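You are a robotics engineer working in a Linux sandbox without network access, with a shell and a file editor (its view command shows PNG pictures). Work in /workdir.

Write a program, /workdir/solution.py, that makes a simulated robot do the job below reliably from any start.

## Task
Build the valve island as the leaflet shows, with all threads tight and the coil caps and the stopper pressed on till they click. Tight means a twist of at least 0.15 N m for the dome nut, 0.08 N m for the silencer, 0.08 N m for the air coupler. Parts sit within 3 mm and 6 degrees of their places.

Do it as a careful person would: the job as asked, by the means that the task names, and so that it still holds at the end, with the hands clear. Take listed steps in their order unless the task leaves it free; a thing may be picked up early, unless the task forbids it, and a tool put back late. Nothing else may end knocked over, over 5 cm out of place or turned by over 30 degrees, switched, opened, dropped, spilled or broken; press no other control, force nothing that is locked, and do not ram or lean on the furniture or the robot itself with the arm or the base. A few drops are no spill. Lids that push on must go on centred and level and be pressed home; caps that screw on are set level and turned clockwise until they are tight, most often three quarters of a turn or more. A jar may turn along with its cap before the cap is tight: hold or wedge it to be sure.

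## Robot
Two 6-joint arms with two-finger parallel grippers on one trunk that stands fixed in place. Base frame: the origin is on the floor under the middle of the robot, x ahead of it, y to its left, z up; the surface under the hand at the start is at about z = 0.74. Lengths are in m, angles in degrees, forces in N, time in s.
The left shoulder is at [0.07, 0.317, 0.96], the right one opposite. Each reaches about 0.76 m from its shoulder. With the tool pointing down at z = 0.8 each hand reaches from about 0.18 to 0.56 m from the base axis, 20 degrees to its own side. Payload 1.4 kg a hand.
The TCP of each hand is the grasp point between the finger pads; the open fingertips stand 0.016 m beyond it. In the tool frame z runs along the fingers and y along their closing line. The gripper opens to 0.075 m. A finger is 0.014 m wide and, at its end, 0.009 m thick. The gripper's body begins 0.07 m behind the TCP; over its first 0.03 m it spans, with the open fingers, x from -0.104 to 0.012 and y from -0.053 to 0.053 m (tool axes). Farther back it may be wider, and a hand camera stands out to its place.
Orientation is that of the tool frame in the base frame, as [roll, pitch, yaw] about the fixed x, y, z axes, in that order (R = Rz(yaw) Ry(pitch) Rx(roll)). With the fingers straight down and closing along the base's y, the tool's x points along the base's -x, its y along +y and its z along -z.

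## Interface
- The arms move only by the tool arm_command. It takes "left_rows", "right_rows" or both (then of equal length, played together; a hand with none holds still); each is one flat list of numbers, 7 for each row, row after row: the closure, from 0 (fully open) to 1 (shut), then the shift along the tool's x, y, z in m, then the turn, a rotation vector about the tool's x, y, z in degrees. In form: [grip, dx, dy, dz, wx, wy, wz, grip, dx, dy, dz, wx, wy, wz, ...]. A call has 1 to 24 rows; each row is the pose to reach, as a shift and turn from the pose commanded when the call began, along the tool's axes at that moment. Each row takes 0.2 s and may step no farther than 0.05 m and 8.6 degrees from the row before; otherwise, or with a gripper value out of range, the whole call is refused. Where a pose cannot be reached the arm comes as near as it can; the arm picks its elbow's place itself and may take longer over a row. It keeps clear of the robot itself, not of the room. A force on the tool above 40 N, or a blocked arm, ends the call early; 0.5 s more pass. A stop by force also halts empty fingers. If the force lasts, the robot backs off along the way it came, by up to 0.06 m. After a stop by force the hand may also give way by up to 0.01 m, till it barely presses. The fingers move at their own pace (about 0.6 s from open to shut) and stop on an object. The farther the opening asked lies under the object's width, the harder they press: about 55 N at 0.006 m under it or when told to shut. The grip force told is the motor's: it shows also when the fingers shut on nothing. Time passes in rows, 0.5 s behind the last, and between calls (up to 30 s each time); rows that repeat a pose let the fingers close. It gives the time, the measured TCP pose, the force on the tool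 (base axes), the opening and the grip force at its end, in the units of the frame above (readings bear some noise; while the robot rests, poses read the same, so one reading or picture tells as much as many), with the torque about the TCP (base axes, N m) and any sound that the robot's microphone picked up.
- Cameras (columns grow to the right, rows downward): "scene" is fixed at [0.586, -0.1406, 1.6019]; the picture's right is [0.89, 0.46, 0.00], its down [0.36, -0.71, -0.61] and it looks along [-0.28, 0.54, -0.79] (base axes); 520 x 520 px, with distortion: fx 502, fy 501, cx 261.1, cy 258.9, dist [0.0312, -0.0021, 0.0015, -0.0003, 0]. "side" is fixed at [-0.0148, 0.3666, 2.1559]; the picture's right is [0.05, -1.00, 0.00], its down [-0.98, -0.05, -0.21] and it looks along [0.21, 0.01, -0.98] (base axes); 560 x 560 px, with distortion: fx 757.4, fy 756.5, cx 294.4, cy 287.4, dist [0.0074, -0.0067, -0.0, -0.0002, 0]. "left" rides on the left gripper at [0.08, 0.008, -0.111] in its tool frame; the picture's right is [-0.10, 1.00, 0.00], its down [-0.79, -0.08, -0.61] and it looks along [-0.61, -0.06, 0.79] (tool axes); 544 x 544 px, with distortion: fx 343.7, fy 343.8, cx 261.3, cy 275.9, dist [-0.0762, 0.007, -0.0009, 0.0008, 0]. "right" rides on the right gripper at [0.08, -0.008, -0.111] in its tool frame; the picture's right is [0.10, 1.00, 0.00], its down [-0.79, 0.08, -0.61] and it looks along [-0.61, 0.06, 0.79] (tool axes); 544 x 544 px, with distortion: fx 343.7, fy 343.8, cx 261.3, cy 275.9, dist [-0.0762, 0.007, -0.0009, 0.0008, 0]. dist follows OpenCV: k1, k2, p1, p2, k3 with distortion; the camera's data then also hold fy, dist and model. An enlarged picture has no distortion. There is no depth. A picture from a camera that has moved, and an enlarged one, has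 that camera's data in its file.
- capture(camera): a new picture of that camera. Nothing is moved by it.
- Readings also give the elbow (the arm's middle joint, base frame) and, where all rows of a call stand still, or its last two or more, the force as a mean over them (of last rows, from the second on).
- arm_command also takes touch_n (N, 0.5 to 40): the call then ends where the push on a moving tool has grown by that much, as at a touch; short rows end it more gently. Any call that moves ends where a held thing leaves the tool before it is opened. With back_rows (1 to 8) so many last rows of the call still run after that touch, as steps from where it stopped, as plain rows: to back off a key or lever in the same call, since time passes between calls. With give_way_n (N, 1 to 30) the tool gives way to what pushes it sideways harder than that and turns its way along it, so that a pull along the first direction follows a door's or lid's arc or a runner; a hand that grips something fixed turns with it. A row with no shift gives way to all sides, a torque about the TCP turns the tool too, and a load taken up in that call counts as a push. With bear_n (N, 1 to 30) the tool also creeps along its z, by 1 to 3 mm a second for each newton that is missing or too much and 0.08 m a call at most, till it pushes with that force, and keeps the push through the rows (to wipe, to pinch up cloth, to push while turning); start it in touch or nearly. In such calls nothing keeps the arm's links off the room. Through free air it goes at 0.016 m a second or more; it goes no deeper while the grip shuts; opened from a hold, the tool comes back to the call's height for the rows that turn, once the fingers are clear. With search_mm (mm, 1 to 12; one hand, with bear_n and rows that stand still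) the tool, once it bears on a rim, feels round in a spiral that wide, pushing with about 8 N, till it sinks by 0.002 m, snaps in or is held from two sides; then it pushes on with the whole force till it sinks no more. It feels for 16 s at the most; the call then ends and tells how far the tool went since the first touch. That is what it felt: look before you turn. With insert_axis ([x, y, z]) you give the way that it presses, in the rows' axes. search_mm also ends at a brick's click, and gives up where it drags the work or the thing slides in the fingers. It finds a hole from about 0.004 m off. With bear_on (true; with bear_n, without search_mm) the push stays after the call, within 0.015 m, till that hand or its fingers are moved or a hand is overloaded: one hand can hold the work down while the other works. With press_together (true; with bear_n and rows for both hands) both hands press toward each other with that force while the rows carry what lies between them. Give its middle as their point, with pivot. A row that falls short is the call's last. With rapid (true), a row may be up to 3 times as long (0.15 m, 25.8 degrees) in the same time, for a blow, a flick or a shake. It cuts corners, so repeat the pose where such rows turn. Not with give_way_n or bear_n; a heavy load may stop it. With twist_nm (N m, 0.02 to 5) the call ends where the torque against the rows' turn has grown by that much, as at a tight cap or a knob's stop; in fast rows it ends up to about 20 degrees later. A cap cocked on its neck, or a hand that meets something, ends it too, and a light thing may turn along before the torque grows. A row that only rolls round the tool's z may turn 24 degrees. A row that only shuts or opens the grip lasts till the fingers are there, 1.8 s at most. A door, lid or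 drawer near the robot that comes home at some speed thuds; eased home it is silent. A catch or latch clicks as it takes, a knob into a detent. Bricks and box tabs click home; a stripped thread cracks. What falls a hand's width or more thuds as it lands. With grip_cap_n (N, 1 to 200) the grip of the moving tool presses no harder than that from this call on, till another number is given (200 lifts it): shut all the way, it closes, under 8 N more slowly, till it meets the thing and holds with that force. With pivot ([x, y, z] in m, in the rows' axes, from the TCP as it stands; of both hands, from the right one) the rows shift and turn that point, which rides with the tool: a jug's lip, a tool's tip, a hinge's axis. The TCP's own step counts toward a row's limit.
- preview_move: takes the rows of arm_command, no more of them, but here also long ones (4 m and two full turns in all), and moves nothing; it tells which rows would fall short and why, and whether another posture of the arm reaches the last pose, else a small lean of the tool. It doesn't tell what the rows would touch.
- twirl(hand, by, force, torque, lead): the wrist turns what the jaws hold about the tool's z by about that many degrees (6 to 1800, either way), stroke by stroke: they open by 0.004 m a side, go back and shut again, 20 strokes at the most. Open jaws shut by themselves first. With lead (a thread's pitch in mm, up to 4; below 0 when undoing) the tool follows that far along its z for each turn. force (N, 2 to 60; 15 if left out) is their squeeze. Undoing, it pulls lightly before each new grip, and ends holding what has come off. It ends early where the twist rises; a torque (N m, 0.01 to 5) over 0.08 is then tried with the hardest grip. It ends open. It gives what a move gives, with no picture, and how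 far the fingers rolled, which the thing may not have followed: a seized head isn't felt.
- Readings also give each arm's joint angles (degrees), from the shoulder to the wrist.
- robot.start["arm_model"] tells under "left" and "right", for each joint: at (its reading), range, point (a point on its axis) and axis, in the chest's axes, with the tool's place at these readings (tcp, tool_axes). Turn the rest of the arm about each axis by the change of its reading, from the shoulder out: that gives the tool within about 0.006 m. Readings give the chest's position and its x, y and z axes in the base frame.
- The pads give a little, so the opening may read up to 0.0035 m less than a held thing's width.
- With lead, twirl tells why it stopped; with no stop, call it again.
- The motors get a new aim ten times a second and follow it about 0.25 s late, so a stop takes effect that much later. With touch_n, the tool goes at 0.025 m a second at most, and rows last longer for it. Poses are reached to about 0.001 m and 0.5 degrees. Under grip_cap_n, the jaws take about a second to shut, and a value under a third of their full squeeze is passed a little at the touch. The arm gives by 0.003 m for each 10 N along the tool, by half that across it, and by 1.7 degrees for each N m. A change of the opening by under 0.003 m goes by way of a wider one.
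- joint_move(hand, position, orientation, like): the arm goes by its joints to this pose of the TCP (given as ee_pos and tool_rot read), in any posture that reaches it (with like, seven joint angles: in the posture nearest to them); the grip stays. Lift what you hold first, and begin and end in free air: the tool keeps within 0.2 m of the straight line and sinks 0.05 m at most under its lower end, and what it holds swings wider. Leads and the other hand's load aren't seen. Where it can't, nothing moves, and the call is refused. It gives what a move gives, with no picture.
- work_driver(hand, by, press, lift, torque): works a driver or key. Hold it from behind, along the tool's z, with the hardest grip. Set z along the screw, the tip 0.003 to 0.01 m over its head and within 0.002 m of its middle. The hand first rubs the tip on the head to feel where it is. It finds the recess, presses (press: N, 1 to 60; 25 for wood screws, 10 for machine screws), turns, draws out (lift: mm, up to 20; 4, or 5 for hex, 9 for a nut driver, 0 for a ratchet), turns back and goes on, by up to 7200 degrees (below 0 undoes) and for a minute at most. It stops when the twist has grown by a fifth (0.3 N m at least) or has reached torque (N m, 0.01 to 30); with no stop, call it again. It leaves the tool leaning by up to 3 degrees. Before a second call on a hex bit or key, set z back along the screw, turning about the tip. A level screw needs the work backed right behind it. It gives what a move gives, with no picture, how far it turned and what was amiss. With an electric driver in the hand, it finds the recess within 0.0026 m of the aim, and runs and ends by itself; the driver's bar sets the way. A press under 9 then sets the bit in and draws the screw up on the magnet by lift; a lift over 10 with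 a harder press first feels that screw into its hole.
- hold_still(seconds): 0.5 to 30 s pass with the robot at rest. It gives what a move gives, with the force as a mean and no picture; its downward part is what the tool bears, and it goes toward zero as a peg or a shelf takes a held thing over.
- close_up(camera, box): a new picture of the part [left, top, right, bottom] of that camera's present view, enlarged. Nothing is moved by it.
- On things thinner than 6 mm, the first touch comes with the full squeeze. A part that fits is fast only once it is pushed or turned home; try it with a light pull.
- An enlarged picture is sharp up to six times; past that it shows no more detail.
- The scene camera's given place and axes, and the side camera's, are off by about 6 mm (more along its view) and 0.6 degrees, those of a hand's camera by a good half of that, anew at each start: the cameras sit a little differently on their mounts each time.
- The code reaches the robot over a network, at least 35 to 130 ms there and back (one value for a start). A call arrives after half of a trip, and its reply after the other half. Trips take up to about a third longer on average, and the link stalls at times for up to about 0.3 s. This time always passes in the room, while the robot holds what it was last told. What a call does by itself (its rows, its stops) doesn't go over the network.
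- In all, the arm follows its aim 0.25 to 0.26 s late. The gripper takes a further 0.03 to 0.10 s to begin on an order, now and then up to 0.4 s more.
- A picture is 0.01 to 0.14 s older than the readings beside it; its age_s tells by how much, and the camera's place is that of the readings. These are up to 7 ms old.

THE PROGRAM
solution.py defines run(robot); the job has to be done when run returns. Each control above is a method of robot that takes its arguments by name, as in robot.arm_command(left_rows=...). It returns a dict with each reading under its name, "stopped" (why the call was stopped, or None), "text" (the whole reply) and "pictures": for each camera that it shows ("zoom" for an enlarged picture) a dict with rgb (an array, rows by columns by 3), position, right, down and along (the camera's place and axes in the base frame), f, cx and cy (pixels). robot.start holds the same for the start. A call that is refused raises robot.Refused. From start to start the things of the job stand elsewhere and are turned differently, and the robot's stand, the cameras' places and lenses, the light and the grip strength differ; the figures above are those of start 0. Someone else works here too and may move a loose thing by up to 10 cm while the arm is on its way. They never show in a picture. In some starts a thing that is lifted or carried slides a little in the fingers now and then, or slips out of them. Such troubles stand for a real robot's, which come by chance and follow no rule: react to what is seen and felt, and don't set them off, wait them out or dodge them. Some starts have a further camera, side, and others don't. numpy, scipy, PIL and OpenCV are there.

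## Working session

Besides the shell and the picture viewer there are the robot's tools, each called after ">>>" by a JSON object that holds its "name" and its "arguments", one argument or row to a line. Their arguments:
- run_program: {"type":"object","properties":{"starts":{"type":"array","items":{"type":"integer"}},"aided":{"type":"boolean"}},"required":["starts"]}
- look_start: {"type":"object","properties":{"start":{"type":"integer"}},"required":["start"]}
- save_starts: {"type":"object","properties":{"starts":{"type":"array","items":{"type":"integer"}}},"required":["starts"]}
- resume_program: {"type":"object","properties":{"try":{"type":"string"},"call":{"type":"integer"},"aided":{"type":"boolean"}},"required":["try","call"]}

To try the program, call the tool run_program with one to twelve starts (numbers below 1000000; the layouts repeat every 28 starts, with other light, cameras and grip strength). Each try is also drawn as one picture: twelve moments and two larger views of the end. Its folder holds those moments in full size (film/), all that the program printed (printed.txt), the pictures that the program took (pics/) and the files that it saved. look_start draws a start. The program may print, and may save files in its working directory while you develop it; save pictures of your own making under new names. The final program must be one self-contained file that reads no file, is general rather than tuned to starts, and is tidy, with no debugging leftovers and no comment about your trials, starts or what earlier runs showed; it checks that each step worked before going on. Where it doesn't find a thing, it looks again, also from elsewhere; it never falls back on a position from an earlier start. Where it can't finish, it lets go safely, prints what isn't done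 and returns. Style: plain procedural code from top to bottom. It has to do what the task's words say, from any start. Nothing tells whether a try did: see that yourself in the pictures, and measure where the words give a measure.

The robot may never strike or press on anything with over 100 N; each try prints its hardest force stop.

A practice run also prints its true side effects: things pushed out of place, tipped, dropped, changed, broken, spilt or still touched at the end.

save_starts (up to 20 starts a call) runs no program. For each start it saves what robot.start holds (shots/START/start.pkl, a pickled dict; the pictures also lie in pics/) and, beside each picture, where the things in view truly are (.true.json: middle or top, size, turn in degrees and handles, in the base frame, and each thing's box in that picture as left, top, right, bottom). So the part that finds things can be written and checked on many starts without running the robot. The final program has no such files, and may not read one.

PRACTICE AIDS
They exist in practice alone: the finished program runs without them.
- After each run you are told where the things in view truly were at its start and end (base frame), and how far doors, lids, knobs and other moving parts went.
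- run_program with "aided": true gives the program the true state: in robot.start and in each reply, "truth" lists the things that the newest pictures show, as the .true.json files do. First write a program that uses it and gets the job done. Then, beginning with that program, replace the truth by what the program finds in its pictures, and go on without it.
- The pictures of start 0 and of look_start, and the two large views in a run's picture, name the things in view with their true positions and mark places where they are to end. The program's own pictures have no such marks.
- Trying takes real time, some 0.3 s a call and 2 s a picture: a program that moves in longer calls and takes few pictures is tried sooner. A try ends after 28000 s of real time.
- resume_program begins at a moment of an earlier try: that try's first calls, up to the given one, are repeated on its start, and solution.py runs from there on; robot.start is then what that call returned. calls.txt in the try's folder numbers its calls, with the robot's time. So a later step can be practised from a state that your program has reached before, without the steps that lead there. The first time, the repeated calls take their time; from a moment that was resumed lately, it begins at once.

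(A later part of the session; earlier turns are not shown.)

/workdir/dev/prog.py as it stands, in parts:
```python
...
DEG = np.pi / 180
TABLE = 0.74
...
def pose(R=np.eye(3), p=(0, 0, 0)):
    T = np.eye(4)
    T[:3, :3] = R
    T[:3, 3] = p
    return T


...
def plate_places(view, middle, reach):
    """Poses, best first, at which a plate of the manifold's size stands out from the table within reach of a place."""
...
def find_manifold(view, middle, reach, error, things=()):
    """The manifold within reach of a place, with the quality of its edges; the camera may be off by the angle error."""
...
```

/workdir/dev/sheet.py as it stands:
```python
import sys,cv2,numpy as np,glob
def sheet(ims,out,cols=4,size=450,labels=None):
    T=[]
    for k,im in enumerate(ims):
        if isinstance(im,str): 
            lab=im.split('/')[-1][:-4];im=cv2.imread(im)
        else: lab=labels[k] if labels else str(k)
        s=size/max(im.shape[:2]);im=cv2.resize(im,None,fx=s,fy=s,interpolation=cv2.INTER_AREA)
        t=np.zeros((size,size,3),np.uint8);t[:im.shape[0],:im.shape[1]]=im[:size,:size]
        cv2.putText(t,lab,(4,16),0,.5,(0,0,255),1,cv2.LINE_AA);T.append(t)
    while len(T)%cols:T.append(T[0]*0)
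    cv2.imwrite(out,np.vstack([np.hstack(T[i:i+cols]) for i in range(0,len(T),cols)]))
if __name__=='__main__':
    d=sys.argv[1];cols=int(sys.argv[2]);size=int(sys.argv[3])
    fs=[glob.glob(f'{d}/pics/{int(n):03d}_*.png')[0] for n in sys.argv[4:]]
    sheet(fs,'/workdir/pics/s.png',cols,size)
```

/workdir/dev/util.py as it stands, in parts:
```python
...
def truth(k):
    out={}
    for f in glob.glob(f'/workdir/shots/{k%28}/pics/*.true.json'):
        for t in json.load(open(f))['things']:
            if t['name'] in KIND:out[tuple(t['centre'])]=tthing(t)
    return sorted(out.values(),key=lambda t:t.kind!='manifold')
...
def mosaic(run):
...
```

```bash
cd /workdir; cat src/g_finding.py; grep -n "^def sample" -A8 src/d_vision.py; cat dev/util.py
```

```text
# ---------------------------------------------------------------- finding things

WANTED = {"gasket": 3, "valve": 3, "bar": 1, "nut": 2, "coil": 3, "cap": 3, "silencer": 2, "coupler": 1, "stopper": 1}
SUPPORTS = {"long rest": 6 * MM, "wide rest": 6 * MM, "holder": 16 * MM, "manifold": PLATE * MM}
SEARCH_ORDER = (("long rest", "wide rest", "holder", "driver"),
                ("gasket", "valve", "coil", "cap", "silencer", "coupler", "stopper"), ("gasket", "cap", "nut", "bar"))


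def table_colour(view, places):
    """The commonest of the brighter colours at some places on the table."""
    pixels = pixels_of(view, places)
    pixels = pixels[in_sight(view, pixels)].astype(int)
    if len(pixels) < 150:
        return None
    colours = cv2.blur(view.rgb, (3, 3))[pixels[:, 1], pixels[:, 0]].astype(float) + 1
    logs = np.log(colours)
    features = np.c_[logs.mean(1) / 0.2, np.diff(logs) / 0.02]
    near = norm(features[:, None] - features[::7]) < 1
    bright = logs[::7].mean(1) > np.percentile(logs.mean(1), 90) - 0.6
    return np.median(colours[near[:, (near.sum(0) * bright).argmax()]], 0)


def resting(shape, up, yaw=0.0):
    """A model's pose with one of its own directions up, its lowest point at height 0."""
    R = turn(2, yaw) @ Rotation.align_vectors([UP], [up / norm(up)])[0].as_matrix()
    return pose(R, [0, 0, -(shape.corners @ R[2]).min()])


def resting_poses(kind):
    """Groups of poses, one group for each way that a thing may stand or lie."""
    shape = MODELS[kind]
    step = np.clip(9 * MM / shape.radius, 5 * DEG, 20 * DEG)
    groups = []
    for up in [UP, *shape.lying][kind == "driver":]:
        repeats = shape.symmetry if abs(up[2]) == 1 or kind == "bar" else 1
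        yaws = np.arange(0, 2 * np.pi / repeats - 1e-6, step) if repeats else [0]
        groups.append([spun(resting(shape, up), yaw, np.zeros(3)) for yaw in yaws])
    return groups


RESTING = {kind: resting_poses(kind) for kind in MODELS}


def middle_of(thing):
    return apply(thing.pose, MODELS[thing.kind].middle)


def support_levels(view, pixel, things):
    """The heights at which something seen at a pixel may stand."""
    levels = []
    for thing in things:
        if thing.kind in SUPPORTS:
            own = apply(inverse(thing.pose), on_level(view, pixel, TABLE + SUPPORTS[thing.kind] + 5 * MM)[0])
            if (abs(own[:2]) < MODELS[thing.kind].corners[:, :2].max(0) + 5 * MM).all():
                levels.append(TABLE + SUPPORTS[thing.kind])
    return [TABLE] + levels


def snap_to_edges(view, thing, things, doubt):
    """Refines a thing's pose on the edges in a view, and gives their quality; doubt is along and about the base axes."""
    shape, to_camera = MODELS[thing.kind], inverse(view.pose)
    middle = middle_of(thing)
    centre, per_metre = pixels_of(view, middle), view.f[0] / norm(middle - view.pose[:3, 3])
    half = 1.6 * (shape.radius + 5 * MM) * per_metre + 10
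    scale = min(np.clip(45 / shape.radius, 1.4 / MM, 3 / MM) / per_metre, 2.0)
    patch = cut_out(view, np.maximum(centre - half, 0), np.minimum(centre + half, len(view.rgb)), scale)
    near = [(to_camera @ t.pose, MODELS[t.kind].solids) for t in things
            if t.kind != "leaflet" and norm(middle_of(t) - middle) < shape.radius + MODELS[t.kind].radius + 0.04]
    T = to_camera @ thing.pose
    prior = np.linalg.inv(spread_about(thing.pose, middle, doubt))
    fit = fit_edges(patch, T, shape.solids, near, prior, T, np.clip(1.2 * MM * per_metre * scale, 2, 4))
    if fit is None:
        return 0.0
    thing.pose = view.pose @ fit.pose
    return fit.quality


def explain_blob(view, kind, stuff, pixel, things):
    """The best pose of one kind of thing for a blob of one of its stuffs, with its rating, or None."""
    shape = MODELS[kind]
    marks = [s for s in shape.solids if s.stuff == stuff]
    anchor = np.average([s.middle for s in marks], 0, [s.radius ** 2 for s in marks])
    reach = 7 * MM + 0.35 * max(s.radius for s in marks)
    middle = on_level(view, pixel, TABLE + anchor[2])[0]
    patch = evidence_near(view, shape, middle, reach, things, norm(anchor - shape.middle) + 6 * MM)
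    found = []
    for level in [TABLE] if kind in SUPPORTS else support_levels(view, pixel, things):
        for k, group in enumerate(RESTING[kind]):
            at = on_level(view, pixel, level + apply(group[0], anchor)[2])[0]
            score, T = match(patch, shape, [moved(T, at - apply(T, anchor)) for T in group], reach, [0, 0, 0, 0], 0)
            found.append(Record(score=score, pose=T, odds=(0.93 if k else 1) * (1 if level == TABLE else 0.98)))
    found.sort(key=lambda guess: -guess.score * guess.odds)
    results = []
    for guess in [g for g in found[:2] if g.score > 0.75 * found[0].score > 0 or kind == "coupler"]:
        T = match(patch, shape, [guess.pose], 2 * MM, [0, 0, 0, 6 * MM / shape.radius], 14)[1]
        rating = judge(patch, shape, T)
        if rating.fit < 0.4 or rating.spill > 0.5:
            continue
        trials = [(T, [2 * MM, 2 * MM, 0.3 * MM, 0.005, 0.005, 3 * MM / shape.radius], guess.odds)]
        if kind in WANTED and crowded(Record(kind=kind, pose=T), things):
            leaning = match(patch, shape, [T], 2 * MM, [6 * MM, *[min(8 * MM / shape.radius, 0.2)] * 3], 60)[1]
            trials.append((leaning, np.r_[2 * MM, 2 * MM, 3 * MM, [min(5 * MM / shape.radius, 0.15)] * 3], 0.85 * guess.odds))
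        for T, doubt, odds in trials:
            thing = Record(kind=kind, pose=T, seat=None)
            thing.edges = snap_to_edges(view, thing, things, doubt)
            thing.rating = judge(patch, shape, thing.pose)
            results.append((merit(thing) * odds, thing))
    return max(results, key=lambda result: result[0])[1] if results else None


def convincing(rating, edges=0.5):
    """Whether the colours and the edges together bear a thing out."""
    return rating.seen > 0.3 and rating.spill < 0.3 and edges > 0.28 and rating.fit + 0.7 * (edges - 0.5) > 0.62 + 0.15 * (1 - rating.seen)


def merit(thing):
    return np.sqrt(max(thing.rating.worth, 400)) * thing.rating.fit * thing.edges ** 3


def rate(view, thing, others, reach=0.0):
    """Judges a thing in a view, after sliding it by up to reach onto its colours."""
    shape = MODELS[thing.kind]
    patch = evidence_near(view, shape, middle_of(thing), reach + 2 * MM, others)
    T = match(patch, shape, [thing.pose], reach, [0, 0, 0, 0], 0)[1] if reach else thing.pose
    return judge(patch, shape, T), T


def blobs(view, codes, stuff, things, bench):
    """Middles of the blobs of one stuff that lie on the table and that no known thing explains."""
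    least = 400 if stuff in ("wood", "slate", "rubber") else 150 if stuff == "black" else 14
    known = paint_things(view, things)
    fits = FITS[STUFFS[stuff], codes]
    kernel = np.ones((3, 3), np.uint8)
    explained = cv2.dilate(((known > 0) & (FITS[known, codes] > 0.2 * fits)).astype(np.uint8), kernel)
    explained |= cv2.dilate((known == STUFFS[stuff]).astype(np.uint8), kernel, iterations=2)
    explained |= paint_things(view, [t for t in things if t.kind == "leaflet"])
    mask = cv2.morphologyEx(((fits > 0.45) & (explained == 0) & (view.hidden == 0)).astype(np.uint8), cv2.MORPH_OPEN, kernel)
    _, _, boxes, middles = cv2.connectedComponentsWithStats(mask)
    for area, pixel in zip(boxes[1:, 4], middles[1:]):
        place = on_level(view, pixel, TABLE + 0.01)[0]
        per_metre = view.f[0] / norm(place - view.pose[:3, 3])
        x, y, _ = apply(inverse(bench), place)
        if least < area / (per_metre * MM) ** 2 < 16000 and abs(x) < 0.62 and -0.2 < y < 0.42:
            yield pixel


def discover(view, things, bench):
    """New things that a view shows, besides the known ones; a blob that two like parts share takes two rounds."""
    codes = colour_codes(cv2.blur(view.rgb, (3, 3)), view.table)
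    new = []
    for kinds in SEARCH_ORDER:
        guesses = []
        for stuff in sorted({MODELS[kind].sign[0] for kind in kinds}):
            for pixel in blobs(view, codes, stuff, things + new, bench):
                guesses += [explain_blob(view, kind, stuff, pixel, things + new) for kind in kinds if stuff in MODELS[kind].sign]
        for guess in sorted((g for g in guesses if g and convincing(g.rating, g.edges)), key=lambda g: -merit(g)):
            guess.rating = rate(view, guess, things + new)[0]
            if convincing(guess.rating, guess.edges) and guess.rating.seen > (0.55 if view.hand else 0.3):
                new.append(guess)
    return new


def plate_places(view, middle, reach):
    """Poses, best first, at which a plate of the manifold's size stands out from the table within reach of a place."""
    cell_size = 5 * MM
    marks = np.arange(-reach - 0.16, reach + 0.16, cell_size)
    places = np.stack(np.meshgrid(middle[0] + marks, middle[1] + marks, [TABLE + PLATE * MM]), -1)[:, :, 0]
    pixels = pixels_of(view, places)
    codes = colour_codes(sample(cv2.blur(view.rgb, (5, 5)), pixels), view.table)
    votes = np.tanh(LOG_FITS[STUFFS["alu"], codes] - LOG_FITS[STUFFS["table"], codes] + 0.5) * (FITS[STUFFS["alu"], codes] > 0.05)
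    votes = (np.maximum(votes, -0.3) * in_sight(view, pixels)).astype(np.float32)
    near = (norm((places - middle)[..., :2]) < reach).astype(np.uint8)
    x, y = np.meshgrid(*[np.arange(-34, 35) * cell_size] * 2)
    peaks = []
    for yaw in np.arange(0, 180, 3) * DEG:
        outside = np.maximum(abs(x * np.cos(yaw) + y * np.sin(yaw)) - 0.135, abs(y * np.cos(yaw) - x * np.sin(yaw)) - 0.042)
        kernel = np.where(outside < 0, 1, -1.0 * ((outside > 0.008) & (outside < 0.035))).astype(np.float32)
        _, height, _, (i, j) = cv2.minMaxLoc(cv2.filter2D(votes, -1, kernel, borderType=cv2.BORDER_CONSTANT), near)
        peaks.append((height, pose(turn(2, yaw), [*places[j, i, :2], TABLE])))
    poses = [T for _, T in sorted(peaks, key=lambda peak: -peak[0])]
    return [T for k, T in enumerate(poses) if all(norm((T - other)[:3, 3]) > 0.03 for other in poses[:k])]


def find_manifold(view, middle, reach, error, things=()):
    """The manifold within reach of a place, with the quality of its edges; the camera may be off by the angle error."""
    shape, to_camera = MODELS["manifold"], inverse(view.pose)
    prior = np.diag(np.array([0.02, 0.02, 0.3 * error, error, error, 0.1]) ** -2.0)
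    best = Record(quality=0.0)
    for place in plate_places(view, middle, reach)[:4]:
        patch = evidence_near(view, shape, place[:3, 3], 0.025, things)
        for T in (place, spun(place, np.pi)):
            T = to_camera @ match(patch, shape, [T], 0.02, [0.2 * error, 0.7 * error, 0.7 * error, 2 * DEG], 30)[1]
            for blur in (7, 4):
                fit = fit_edges(view, T, shape.solids, [], prior, T, blur)
                if fit is not None and fit.support > 100:
                    T, best = fit.pose, max(best, fit, key=lambda fit: fit.quality)
        if best.quality > 0.7:
            break
    return Record(kind="manifold", pose=view.pose @ best.pose, seat=np.eye(4), quality=best.quality) if best.quality > 0.5 else None


def bench_of(work):
    """The manifold's frame, turned so that y points away from the robot."""
    return work if work[0, 1] > 0 else spun(work, np.pi)


def find_leaflet(view, things):
    """The leaflet stands beyond the work and faces it; it is told from the wall by the table before its foot."""
    work = things[0].pose
    away = work[:3, 1] * np.sign(work[0, 1])
    heading = np.arctan2(away[1], away[0]) - np.pi / 2
    along = np.linspace(-0.2, 0.2, 41)[:, None] * [1, 0, 0]
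    paper = np.vstack([along + [0, 0.15 * k, 0.26 * k] for k in (0.02, 0.05, 0.3, 0.6, 0.95)])
    table = np.vstack([along + [0, y, 0] for y in (-0.008, -0.02)]
                      + [[[x, y, 0] for x in (-0.22, -0.24, 0.22, 0.24) for y in np.linspace(-0.01, 0.02, 6)]])
    poses = np.array([pose(turn(2, heading), work[:3, 3]) @ pose(turn(2, angle * DEG), [x, y, 0]) for angle in range(-24, 25, 3)
                      for x in np.arange(-0.16, 0.161, 0.01) for y in np.arange(0.24, 0.42, 0.008)])
    codes = colour_codes(cv2.blur(view.rgb, (5, 5)), view.table)
    votes = np.tanh(LOG_FITS[STUFFS["white"], codes] - LOG_FITS[STUFFS["table"], codes]) * (view.hidden == 0)
    scores = 0
    for points, sign in ((paper, 1), (table, -2)):
        pixels = pixels_of(view, points @ poses[:, :3, :3].transpose(0, 2, 1) + poses[:, None, :3, 3])
        scores = scores + sign * (sample(votes.astype(np.float32), pixels) * in_sight(view, pixels)).sum(1)
    return Record(kind="leaflet", pose=poses[scores.argmax()], seat=None)


# ---------------------------------------------------------------- things as obstacles

def columns_of(thing):
    """Upright columns that hold a thing: x, y, cosine and sine of the turn, half sizes, rounding, top, bottom."""
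    solids, T = MODELS[thing.kind].solids, thing.pose
    if thing.kind == "leaflet":
        solids = [block(-211, 211, 150 * k / 8, 220, 0, 260 * (k + 1) / 8, "white") for k in range(8)]
    columns = []
    for solid in solids:
        corners = apply(T, solid.corners)
        if solid.round is not None and abs(T[2, 2]) > 0.99:
            columns.append([*corners.mean(0)[:2], 1, 0, 0, 0, solid.round[2:].max(), corners[:, 2].max(), 0])
            continue
        (x, y), (w, h), angle = cv2.minAreaRect((corners[:, :2] / MM).astype(np.float32))
        columns.append([x * MM, y * MM, np.cos(angle * DEG), np.sin(angle * DEG), w * MM / 2, h * MM / 2, 0, corners[:, 2].max(), 0])
    return np.array(columns)


def gap_to(columns, points):
    """How far each point is from the nearest column."""
    dx, dy = points[..., :1] - columns[:, 0], points[..., 1:2] - columns[:, 1]
    a = abs(dx * columns[:, 2] + dy * columns[:, 3]) - columns[:, 4]
    b = abs(dy * columns[:, 2] - dx * columns[:, 3]) - columns[:, 5]
    aside = np.hypot(np.maximum(a, 0), np.maximum(b, 0)) + np.minimum(np.maximum(a, b), 0) - columns[:, 6]
    beyond = np.maximum(points[..., 2:] - columns[:, 7], columns[:, 8] - points[..., 2:])
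    return np.maximum(aside, beyond).min(-1, initial=1.0)


def crowded(thing, things):
    """Whether a thing lies so near another that it may rest on it."""
    others = [columns_of(t) for t in things if t is not thing and t.kind != "leaflet"]
    corners = apply(thing.pose, MODELS[thing.kind].corners)
    points = np.vstack([corners + (corners[::-1] - corners) * k for k in np.linspace(0, 0.5, 8)]) * [1, 1, 0]
    return bool(others) and gap_to(np.vstack(others), points).min() < 2 * MM
86:def sample(image, pixels):
87-    pixels = pixels.astype(np.float32)
88-    return cv2.remap(image, pixels[..., 0], pixels[..., 1], cv2.INTER_LINEAR, borderMode=cv2.BORDER_REPLICATE)
89-
90-
91-def cut_out(view, low, high, scale):
92-    """The part of a view between two pixels, at another scale; what lies outside of it is masked."""
93-    size = tuple(int(n) for n in np.maximum(np.ceil((high - low) * scale), 2))
94-    warp = np.c_[np.eye(2) * scale, -low * scale]
import sys,pickle,json,time,glob,os;sys.path.insert(0,'/workdir/dev')
import build;build.build()
from prog import *
import prog
from sheet import sheet
np.set_printoptions(precision=2,suppress=True,linewidth=170)
KIND={'valve manifold':'manifold','valve gasket':'gasket','air valve':'valve','solenoid coil':'coil','clamp bar':'bar','coil cap':'cap','dome nut':'nut','silencer':'silencer','air coupler':'coupler'}
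def tthing(t):
    k=KIND[t['name']];m=MODELS[k];R=turn(2,t['yaw']*DEG);p=np.array(t['centre'])-R@m.middle;p[2]=t['foot_top_z'][0];return Record(kind=k,pose=pose(R,p),tilt=t['tilt'],centre=np.array(t['centre']),seat=None)
def truth(k):
    out={}
    for f in glob.glob(f'/workdir/shots/{k%28}/pics/*.true.json'):
        for t in json.load(open(f))['things']:
            if t['name'] in KIND:out[tuple(t['centre'])]=tthing(t)
    return sorted(out.values(),key=lambda t:t.kind!='manifold')
def overlay(v,things,k=1,text=True):
    im=cv2.resize(v.rgb[:,:,::-1],None,fx=k,fy=k,interpolation=cv2.INTER_CUBIC);u=Record(**vars(v));u.f=v.f*k;u.c=(v.c+.5)*k-.5
    for t in things:
        c=paint(np.zeros(im.shape[:2],np.uint8),u,MODELS[t.kind],t.pose);e=(cv2.dilate(c,np.ones((2,2)))!=cv2.erode(c,np.ones((2,2))));im[e]=(255,0,255)
        if text and e.any():
            p=pixels_of(u,middle_of(t));r=getattr(t,'rating',None);cv2.putText(im,t.kind+('' if r is None else ' %d/%d'%(r.fit*100,r.spill*100)),(int(p[0])+8,int(p[1])-8),0,.5,(0,255,255),1,cv2.LINE_AA)
    return im
def show_edges(v,e,k=1):
    im=cv2.resize(v.rgb[:,:,::-1],None,fx=k,fy=k,interpolation=cv2.INTER_CUBIC)
    for p in e.pixels: cv2.circle(im,tuple(int(round(((x+.5)*k-.5)*16)) for x in p),10,(0,0,255),-1,cv2.LINE_AA,4)
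    return im
sys.modules['prog']=prog
def unpack(u):
    v=Record(**vars(u));v.rgb=cv2.imdecode(u.rgb,1);v.hidden=cv2.imdecode(u.hidden,0);return v
def mload(run,n):
    d=pickle.load(open(f'/workdir/runs/{run}/m/{n:03d}.pkl','rb'));d['view']=unpack(d['view']);return Record(**d)
def fit_image(v,fit,k=1):
    im=cv2.resize(v.rgb[:,:,::-1],None,fx=k,fy=k,interpolation=cv2.INTER_CUBIC)
    if fit is not None:
        for p in project(v,apply(fit.pose,fit.edges.points)):cv2.circle(im,tuple(int(round(((x+.5)*k-.5)*16)) for x in p),11,(255,0,255),-1,cv2.LINE_AA,4)
    return im
def pfile(f):
    p=json.load(open(f[:-3]+'json'));p['rgb']=cv2.imread(f)[:,:,::-1];return view_of(p)
def mosaic(run):
    lens=pfile(f'/workdir/runs/{run}/pics/000_scene.png');tiles=[]
    for f in sorted(glob.glob(f'/workdir/runs/{run}/pics/*.png'),key=lambda f:int(f.split('/')[-1].split('_')[0])):
        if '/000_' in f:continue
        t=pfile(f)
        if norm(t.pose[:3,3]-lens.pose[:3,3])>.01:break
        tiles.append(t)
    v=piece_together(lens,tiles);cell=Record(arms={h:Record(q=FOLDED+[SIDE[h]*PARKED,0,0,0,0,0]) for h in SIDE});hide_robot(cell,v)
    v.table=table_colour(v, table_places(pose(p=on_level(lens, lens.c, TABLE)[0]), (-0.22, 0.22), (-0.22, 0.22), 0.008));return v
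RUNS=sorted(os.path.basename(d) for d in glob.glob('/workdir/runs/01[01]_*'))
def drives(run):
    f=open(f'/workdir/runs/{run}/drives.pkl','rb');out=[]
    while 1:
        try:out.append(Record(**pickle.load(f)))
        except EOFError:return out
import re
def replies(run):
    out={}
    for blk in re.split(r'\n(?=\d+ \w+ \{)','\n'+open(f'/workdir/runs/{run}/texts.txt').read()):
        m=re.match(r'(\d+) (\w+)',blk)
        if m and m.group(2)=='arm_command':
            d={}
            for l in blk.split('\n')[1:]:
                if ': ' in l:
                    k,v=l.strip().split(': ',1)
                    try:d[k]=np.array(eval(v))
                    except Exception:d[k]=v
            out[int(m.group(1))]=d
    return out
```

```bash
cd /workdir; cat > dev/t.py <<'E'
from util import *
v=mosaic('027_start14');print(v.table,v.rgb.shape)
pl=plate_places(v,np.array([0.4,0.1,TABLE]),0.42)
tr=truth(14)[0];print(tr.pose[:3,3],np.arctan2(tr.pose[1,0],tr.pose[0,0])/DEG)
for T in pl[:6]:print(T[:3,3],np.arctan2(T[1,0],T[0,0])/DEG)
of=prog.fit_edges
def fe(*a,**k):
    r=of(*a,**k);print('  fit',None if r is None else (round(r.quality,2),r.support,(v.pose@r.pose)[:3,3]));return r
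prog.fit_edges=fe
w=find_manifold(v,np.array([0.4,0.1,TABLE]),0.42,.5*DEG);print(w)
cv2.imwrite('pics/s.png',cv2.resize(v.rgb[:,:,::-1],(1000,1000),interpolation=cv2.INTER_AREA))
E
OMP_NUM_THREADS=1 python dev/t.py; grep -h STOCK runs/027_*/log.txt | cut -c1-200; cat src/h_looking.py
```

```text
[175. 172. 170.] (1560, 1560, 3)
[ 0.47 -0.05  0.74] -97.0
[0.48 0.14 0.74] 87.0
[ 0.67 -0.1   0.74] 84.0
[0.47 0.28 0.74] 75.0
[0.82 0.11 0.74] 66.0
[0.6  0.34 0.74] 156.0
[ 0.6  -0.06  0.74] 132.0
  fit (np.float64(0.13), np.float64(112.3010741414712), array([0.48, 0.13, 0.74]))
  fit (np.float64(0.13), np.float64(112.28829530388137), array([0.48, 0.13, 0.74]))
  fit (np.float64(0.17), np.float64(142.31289922926345), array([0.48, 0.13, 0.74]))
  fit (np.float64(0.17), np.float64(137.08435752226134), array([0.48, 0.14, 0.74]))
  fit (np.float64(0.08), np.float64(71.93405908197451), array([ 0.66, -0.1 ,  0.74]))
  fit (np.float64(0.07), np.float64(61.34929666891676), array([ 0.66, -0.1 ,  0.74]))
  fit (np.float64(0.06), np.float64(58.38693221545151), array([ 0.66, -0.11,  0.74]))
  fit (np.float64(0.04), np.float64(50.40320119119246), array([ 0.65, -0.11,  0.74]))
  fit (np.float64(0.11), np.float64(77.4276349929092), array([0.44, 0.21, 0.74]))
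  fit (np.float64(0.11), np.float64(75.64734367931433), array([0.44, 0.21, 0.74]))
  fit (np.float64(0.1), np.float64(82.84576151409297), array([0.45, 0.21, 0.74]))
  fit (np.float64(0.1), np.float64(82.03166724297476), array([0.45, 0.22, 0.74]))
  fit (np.float64(0.05), np.float64(48.10733563454241), array([0.69, 0.24, 0.74]))
  fit (np.float64(0.03), np.float64(26.414497147859816), array([0.7 , 0.23, 0.74]))
  fit (np.float64(0.08), np.float64(59.98398096311912), array([0.69, 0.25, 0.74]))
  fit (np.float64(0.08), np.float64(62.37175889589828), array([0.69, 0.24, 0.74]))
None
[46 78/124/15] STOCK 1 None gone [] new 23 missing {}
[46 80/118/16] STOCK 1 None gone [] new 22 missing {}
[46 77/119/16] STOCK 1 None gone [] new 23 missing {}
[45 74/106/15] STOCK 1 None gone [] new 23 missing {}
[45 80/122/16] STOCK 1 None gone [] new 23 missing {'bar': -1}
[44 75/107/15] STOCK 1 None gone [] new 23 missing {}
[46 80/121/15] STOCK 1 None gone [] new 23 missing {}
[45 82/121/14] STOCK 1 None gone [] new 22 missing {'bar': 1}
[45 71/107/15] STOCK 1 None gone [] new 23 missing {}
[45 77/110/14] STOCK 1 None gone [] new 23 missing {}
[45 79/121/15] STOCK 1 None gone [] new 22 missing {'coil': 1}


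# ---------------------------------------------------------------- taking pictures

SCENE_ZOOM = 3
FINE = 5 / MM


def hide_robot(cell, view, own=None):
    """Masks the platform and the arms in a view, and the gripper of the hand that took it."""
    for tile in PLATFORM_TILES:
        if apply(inverse(view.pose), tile.corners)[:, 2].min() > 0.01:
            paint(view.hidden, view, tile, np.eye(4), 1)
    for hand, arm in cell.arms.items():
        if hand == own:
            mask = paint(np.zeros_like(view.hidden), view, model(gripper(arm.width)), tool_pose(cell, hand), 1)
            view.hidden |= cv2.dilate(mask, np.ones((3, 3), np.uint8), iterations=int(view.f[0] / 170))
            continue
        centres, radii = arm_balls(hand, arm.q)
        seen = apply(inverse(view.pose), centres)
        for point, pixel, radius in zip(seen, project(view, seen), radii):
            if point[2] > 0.3 * norm(point):
                cv2.circle(view.hidden, tuple(int(n) for n in pixel), int(radius * view.f[0] / point[2]), 1, -1)


def allow_for_exposure(view, things):
    """Scales a view's table colour to the brightness of the table and the plate in it."""
    small = cut_out(view, np.zeros(2), np.array(view.hidden.shape, float), 0.2)
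    known, shade = paint_things(small, things), shades(small.rgb, view.table)
    plate = known == STUFFS["alu"]
    grey = (small.hidden == 0) & (abs(shade[..., 1:]) < 0.7).all(-1) & ((known == 0) | plate) & (shade[..., 0] > -0.7)
    if grey.sum() > 500:
        view.table = view.table * np.exp(np.percentile((shade[..., 0] - 0.25 * plate)[grey], 65))


def shoot(cell, hand, middle=None, radius=0.0):
    """A picture from a hand's camera: its whole view, or an enlarged one of a ball."""
    arm, lens = cell.arms[hand], cell.lenses[hand]
    if middle is None:
        view = view_of(cell.robot.capture(camera=hand)["pictures"][hand])
    else:
        size = len(lens.rgb)
        seen = apply(inverse(camera_pose(cell, hand)), middle)
        half = np.clip(radius * lens.f[0] * norm(seen) / max(seen[2], 0.02) ** 2, size / 12, size / 2)
        centre = np.clip(project(lens, seen), half, size - half)
        view = view_of(cell.robot.close_up(camera=hand, box=[*map(float, centre - half), *map(float, centre + half)])["pictures"]["zoom"])
    view.pose, view.hand = camera_pose(cell, hand), hand
    hide_robot(cell, view, hand)
    if middle is None:
        places = table_places(cell.bench, (-0.4, 0.4), (-0.09, 0.25), 0.01)
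        colour = table_colour(view, places[gap_to(columns_of(cell.things[0]), places) > 0.02])
        lens.tables += [] if colour is None else [colour]
    colours = np.array(lens.tables or cell.lenses["scene"].tables)
    view.table = np.median(colours / colours.mean(1)[:, None], 0) * np.median(colours.mean(1))
    if middle is None and colour is not None:
        view.table *= np.clip(colour.mean() / view.table.mean(), 0.7, 1.4)
    else:
        allow_for_exposure(view, cell.things)
    return view


def piece_together(lens, tiles):
    """Joins enlarged pictures; each has its own exposure, and is matched to the others where they overlap."""
    size = (SCENE_ZOOM * len(lens.rgb),) * 2
    f, c = lens.f[[0, 0]] * SCENE_ZOOM, lens.c * SCENE_ZOOM
    rgb, filled = np.zeros((*size, 3), np.float16), np.zeros(size, bool)
    gain = 1.0
    for tile in sorted(tiles, key=lambda tile: norm(tile.c - len(tile.rgb) / 2)):
        warp = np.c_[np.diag(f / tile.f), c - f / tile.f * tile.c]
        colours = cv2.warpAffine(tile.rgb, warp, size)
        inside = cv2.warpAffine(np.pad(np.ones(np.array(tile.hidden.shape) - 4, np.uint8), 2), warp, size, flags=cv2.INTER_NEAREST) > 0
        shared = inside & filled & (colours[..., 1] > 40) & (colours[..., 1] < 225)
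        if shared.sum() > 200:
            gain = np.median(rgb[shared, 1].astype(np.float32) / colours[shared, 1])
        rgb[inside & ~filled] = colours[inside & ~filled] * gain
        filled |= inside
    return Record(pose=lens.pose, rgb=np.minimum(rgb + 0.5, 255).astype(np.uint8), hidden=(~filled).astype(np.uint8),
                  f=f, c=c, dist=np.zeros(5), hand=None)


def scene_view(cell, places):
    """One large picture from the scene camera, pieced together from enlarged ones that show the places."""
    lens = cell.lenses["scene"]
    size = len(lens.rgb)
    side = size / SCENE_ZOOM + 5
    pixels = pixels_of(lens, places)
    pixels = pixels[in_sight(lens, pixels)]
    steps = lambda span: np.linspace(span.min(), max(span.max() - side, span.min()), int(np.ptp(span) / (side - 5)) + 1)
    tiles = []
    for top in steps(pixels[:, 1]):
        span = pixels[(pixels[:, 1] >= top) & (pixels[:, 1] <= top + side), 0]
        for left in steps(span) if len(span) else ():
            corner = np.minimum([left, top], size - side)
            reply = cell.robot.close_up(camera="scene", box=[*map(float, corner), *map(float, corner + side)])
            tiles.append(view_of(reply["pictures"]["zoom"]))
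    view = piece_together(lens, tiles)
    hide_robot(cell, view)
    view.table = table_colour(view, table_places(pose(p=on_level(lens, lens.c, TABLE)[0]), (-0.22, 0.22), (-0.22, 0.22), 0.008))
    lens.tables.append(view.table)
    return view


def table_places(T, xs, ys, step=0.02):
    """A grid of points on the table, in the frame T."""
    grid = np.stack(np.meshgrid(np.arange(xs[0], xs[1] + MM, step), np.arange(ys[0], ys[1] + MM, step), [0]), -1)
    return apply(T, grid.reshape(-1, 3))


# ---------------------------------------------------------------- measuring

def likely_poses(shape, T, doubt):
    """Poses strewn along those main axes of a pose's doubt that are too wide for one fit to edges."""
    size = np.repeat([1, min(shape.radius, 0.05)], 3)
    spreads, axes = np.linalg.eigh(doubt * np.outer(size, size))
    return [T @ shift(k * np.sqrt(spread) * axis / size) for spread, axis in zip(spreads, axes.T)
            if spread > (1.5 * MM) ** 2 for k in (-1.6, -0.8, 0.8, 1.6)]


def colour_guess(view, shape, T, others, shifts, turns):
    """The pose near T whose colours fit best; shifts and turns (about the base axes) tell how far off T may be."""
    reach = 3 * shifts + 1.5 * turns.max() * min(shape.radius, 0.05)
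    patch = evidence_near(view, shape, apply(T, shape.middle), reach, others)
    step = max(3 * MM / shape.radius, 2 * DEG)
    n = int(2.5 * turns[2] / step) if shape.symmetry != ROUND else 0
    starts = [spun(T, k * step, apply(T, shape.middle)) for k in range(-n, n + 1)]
    return match(patch, shape, starts, reach, [min(shifts, 0.01), *np.minimum(turns, [0.15, 0.15, step])], 40)[1]


def measure(cell, view, shape, place, others=(), least=0.4, count=None):
    """Finds a model in a hand's picture near the pose place(x), and corrects the filter by it.

    Gives the edge fit, or None where its quality is under least. With count, only so many solids are sought.
    """
    def seen(x):
        return inverse(camera_pose(cell, view.hand, x)) @ place(x)

    def fit_from(start, error):
        scale = 6 / (error * per_metre)
        start = to_camera @ start
        if scale < 0.8 and not count:
            small = cut_out(view, np.zeros(2), np.array(view.hidden.shape, float), scale)
            start = getattr(fit_edges(small, start, shape.solids, bodies, prior, expected, 6), "pose", start)
        return fit_edges(view, start, shape.solids, bodies, prior, expected, np.clip(error * per_metre, 2, 7), count)

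    view.pose = camera_pose(cell, view.hand)
    to_camera = inverse(view.pose)
    T, expected, doubt = place(cell.x), seen(cell.x), doubt_of(cell, seen)
    prior, per_metre = np.linalg.inv(doubt), view.f[0] / max(norm(apply(expected, shape.middle)), 0.14)
    bodies = [(to_camera @ t.pose, MODELS[t.kind].solids) for t in others if in_front(view, t)]
    shifts = np.sqrt(np.diag(doubt)[:3].max())
    turns = np.sqrt(np.diag(T[:3, :3] @ doubt[3:, 3:] @ T[:3, :3].T))
    error = shifts + 0.5 * turns.max() * min(shape.radius, 0.05)
    fits = [fit_from(T, min(error, 2 * MM + 0.01 * shape.radius))]
    if count and error > 1.5 * MM:
        fits += [fit_from(moved(T, view.pose[:3, :2] @ step * 1.3 * shifts), error) for step in itertools.product(range(-2, 3), repeat=2)]
    elif error > 2.5 * MM:
        fits.append(fit_from(colour_guess(view, shape, T, others, shifts, turns), 0.6 * MM + 0.015 * shape.radius))
        if max(fit.quality if fit else 0 for fit in fits) < least + 0.2:
            fits += [fit_from(start, 1.5 * MM) for start in likely_poses(shape, T, doubt)]
    fit = max(filter(None, fits), key=lambda fit: fit.quality, default=None)
    if fit is None or fit.quality < least or learn_fit(cell, seen, fit, 45) > 45:
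        return None
    view.pose = camera_pose(cell, view.hand)
    refresh(cell)
    return fit


def in_front(view, thing):
    """Whether a thing may show in a view."""
    seen, radius = apply(inverse(view.pose), middle_of(thing)), MODELS[thing.kind].radius
    border = 1.5 * radius * view.f[0] / max(seen[2], 0.01)
    pixel = project(view, seen)
    return thing.kind != "leaflet" and seen[2] > -radius and (pixel > -border).all() and (pixel < len(view.rgb) + border).all()


def refresh(cell):
    """Puts the manifold, and all that is mounted on it, where the filter has it."""
    for thing in cell.things:
        if thing.seat is not None:
            thing.pose = manifold_pose(cell) @ thing.seat


def remodel(cell):
    """Joins the manifold and the parts that sit square on it into one model."""
    cell.work = model([placed(solid, t.seat) for t in cell.things if t.seat is not None and t.kind not in THREADED
                       for solid in MODELS[t.kind].solids], sign=["blue"])
    refresh(cell)


def measure_manifold(cell, view):
    """Finds the manifold, with all that sits square on it, in a hand's picture."""
    others = [t for t in cell.things if t.seat is None or t.kind in THREADED]
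    return measure(cell, view, cell.work, lambda x: manifold_pose(cell, x), others, 0.5)


def find_work(cell, view):
    """Measures the manifold, allowing for ever larger shifts if it isn't where it was."""
    for doubt in (0, 3 * MM, 12 * MM):
        loosen_manifold(cell, doubt)
        if measure_manifold(cell, view):
            return
    raise RuntimeError("the manifold is not where it was")


def measure_fingers(cell, hand):
    """Shows the filter where the fingertips stand in the hand's picture."""
    width = cell.arms[hand].width
    view = shoot(cell, hand, apply(tool_pose(cell, hand), np.array([0, 0, 8 * MM])), width / 2 + 0.018)
    view.hidden[:] = 0
    return measure(cell, view, model(gripper(width)), lambda x: tool_pose(cell, hand, x), count=2)
```

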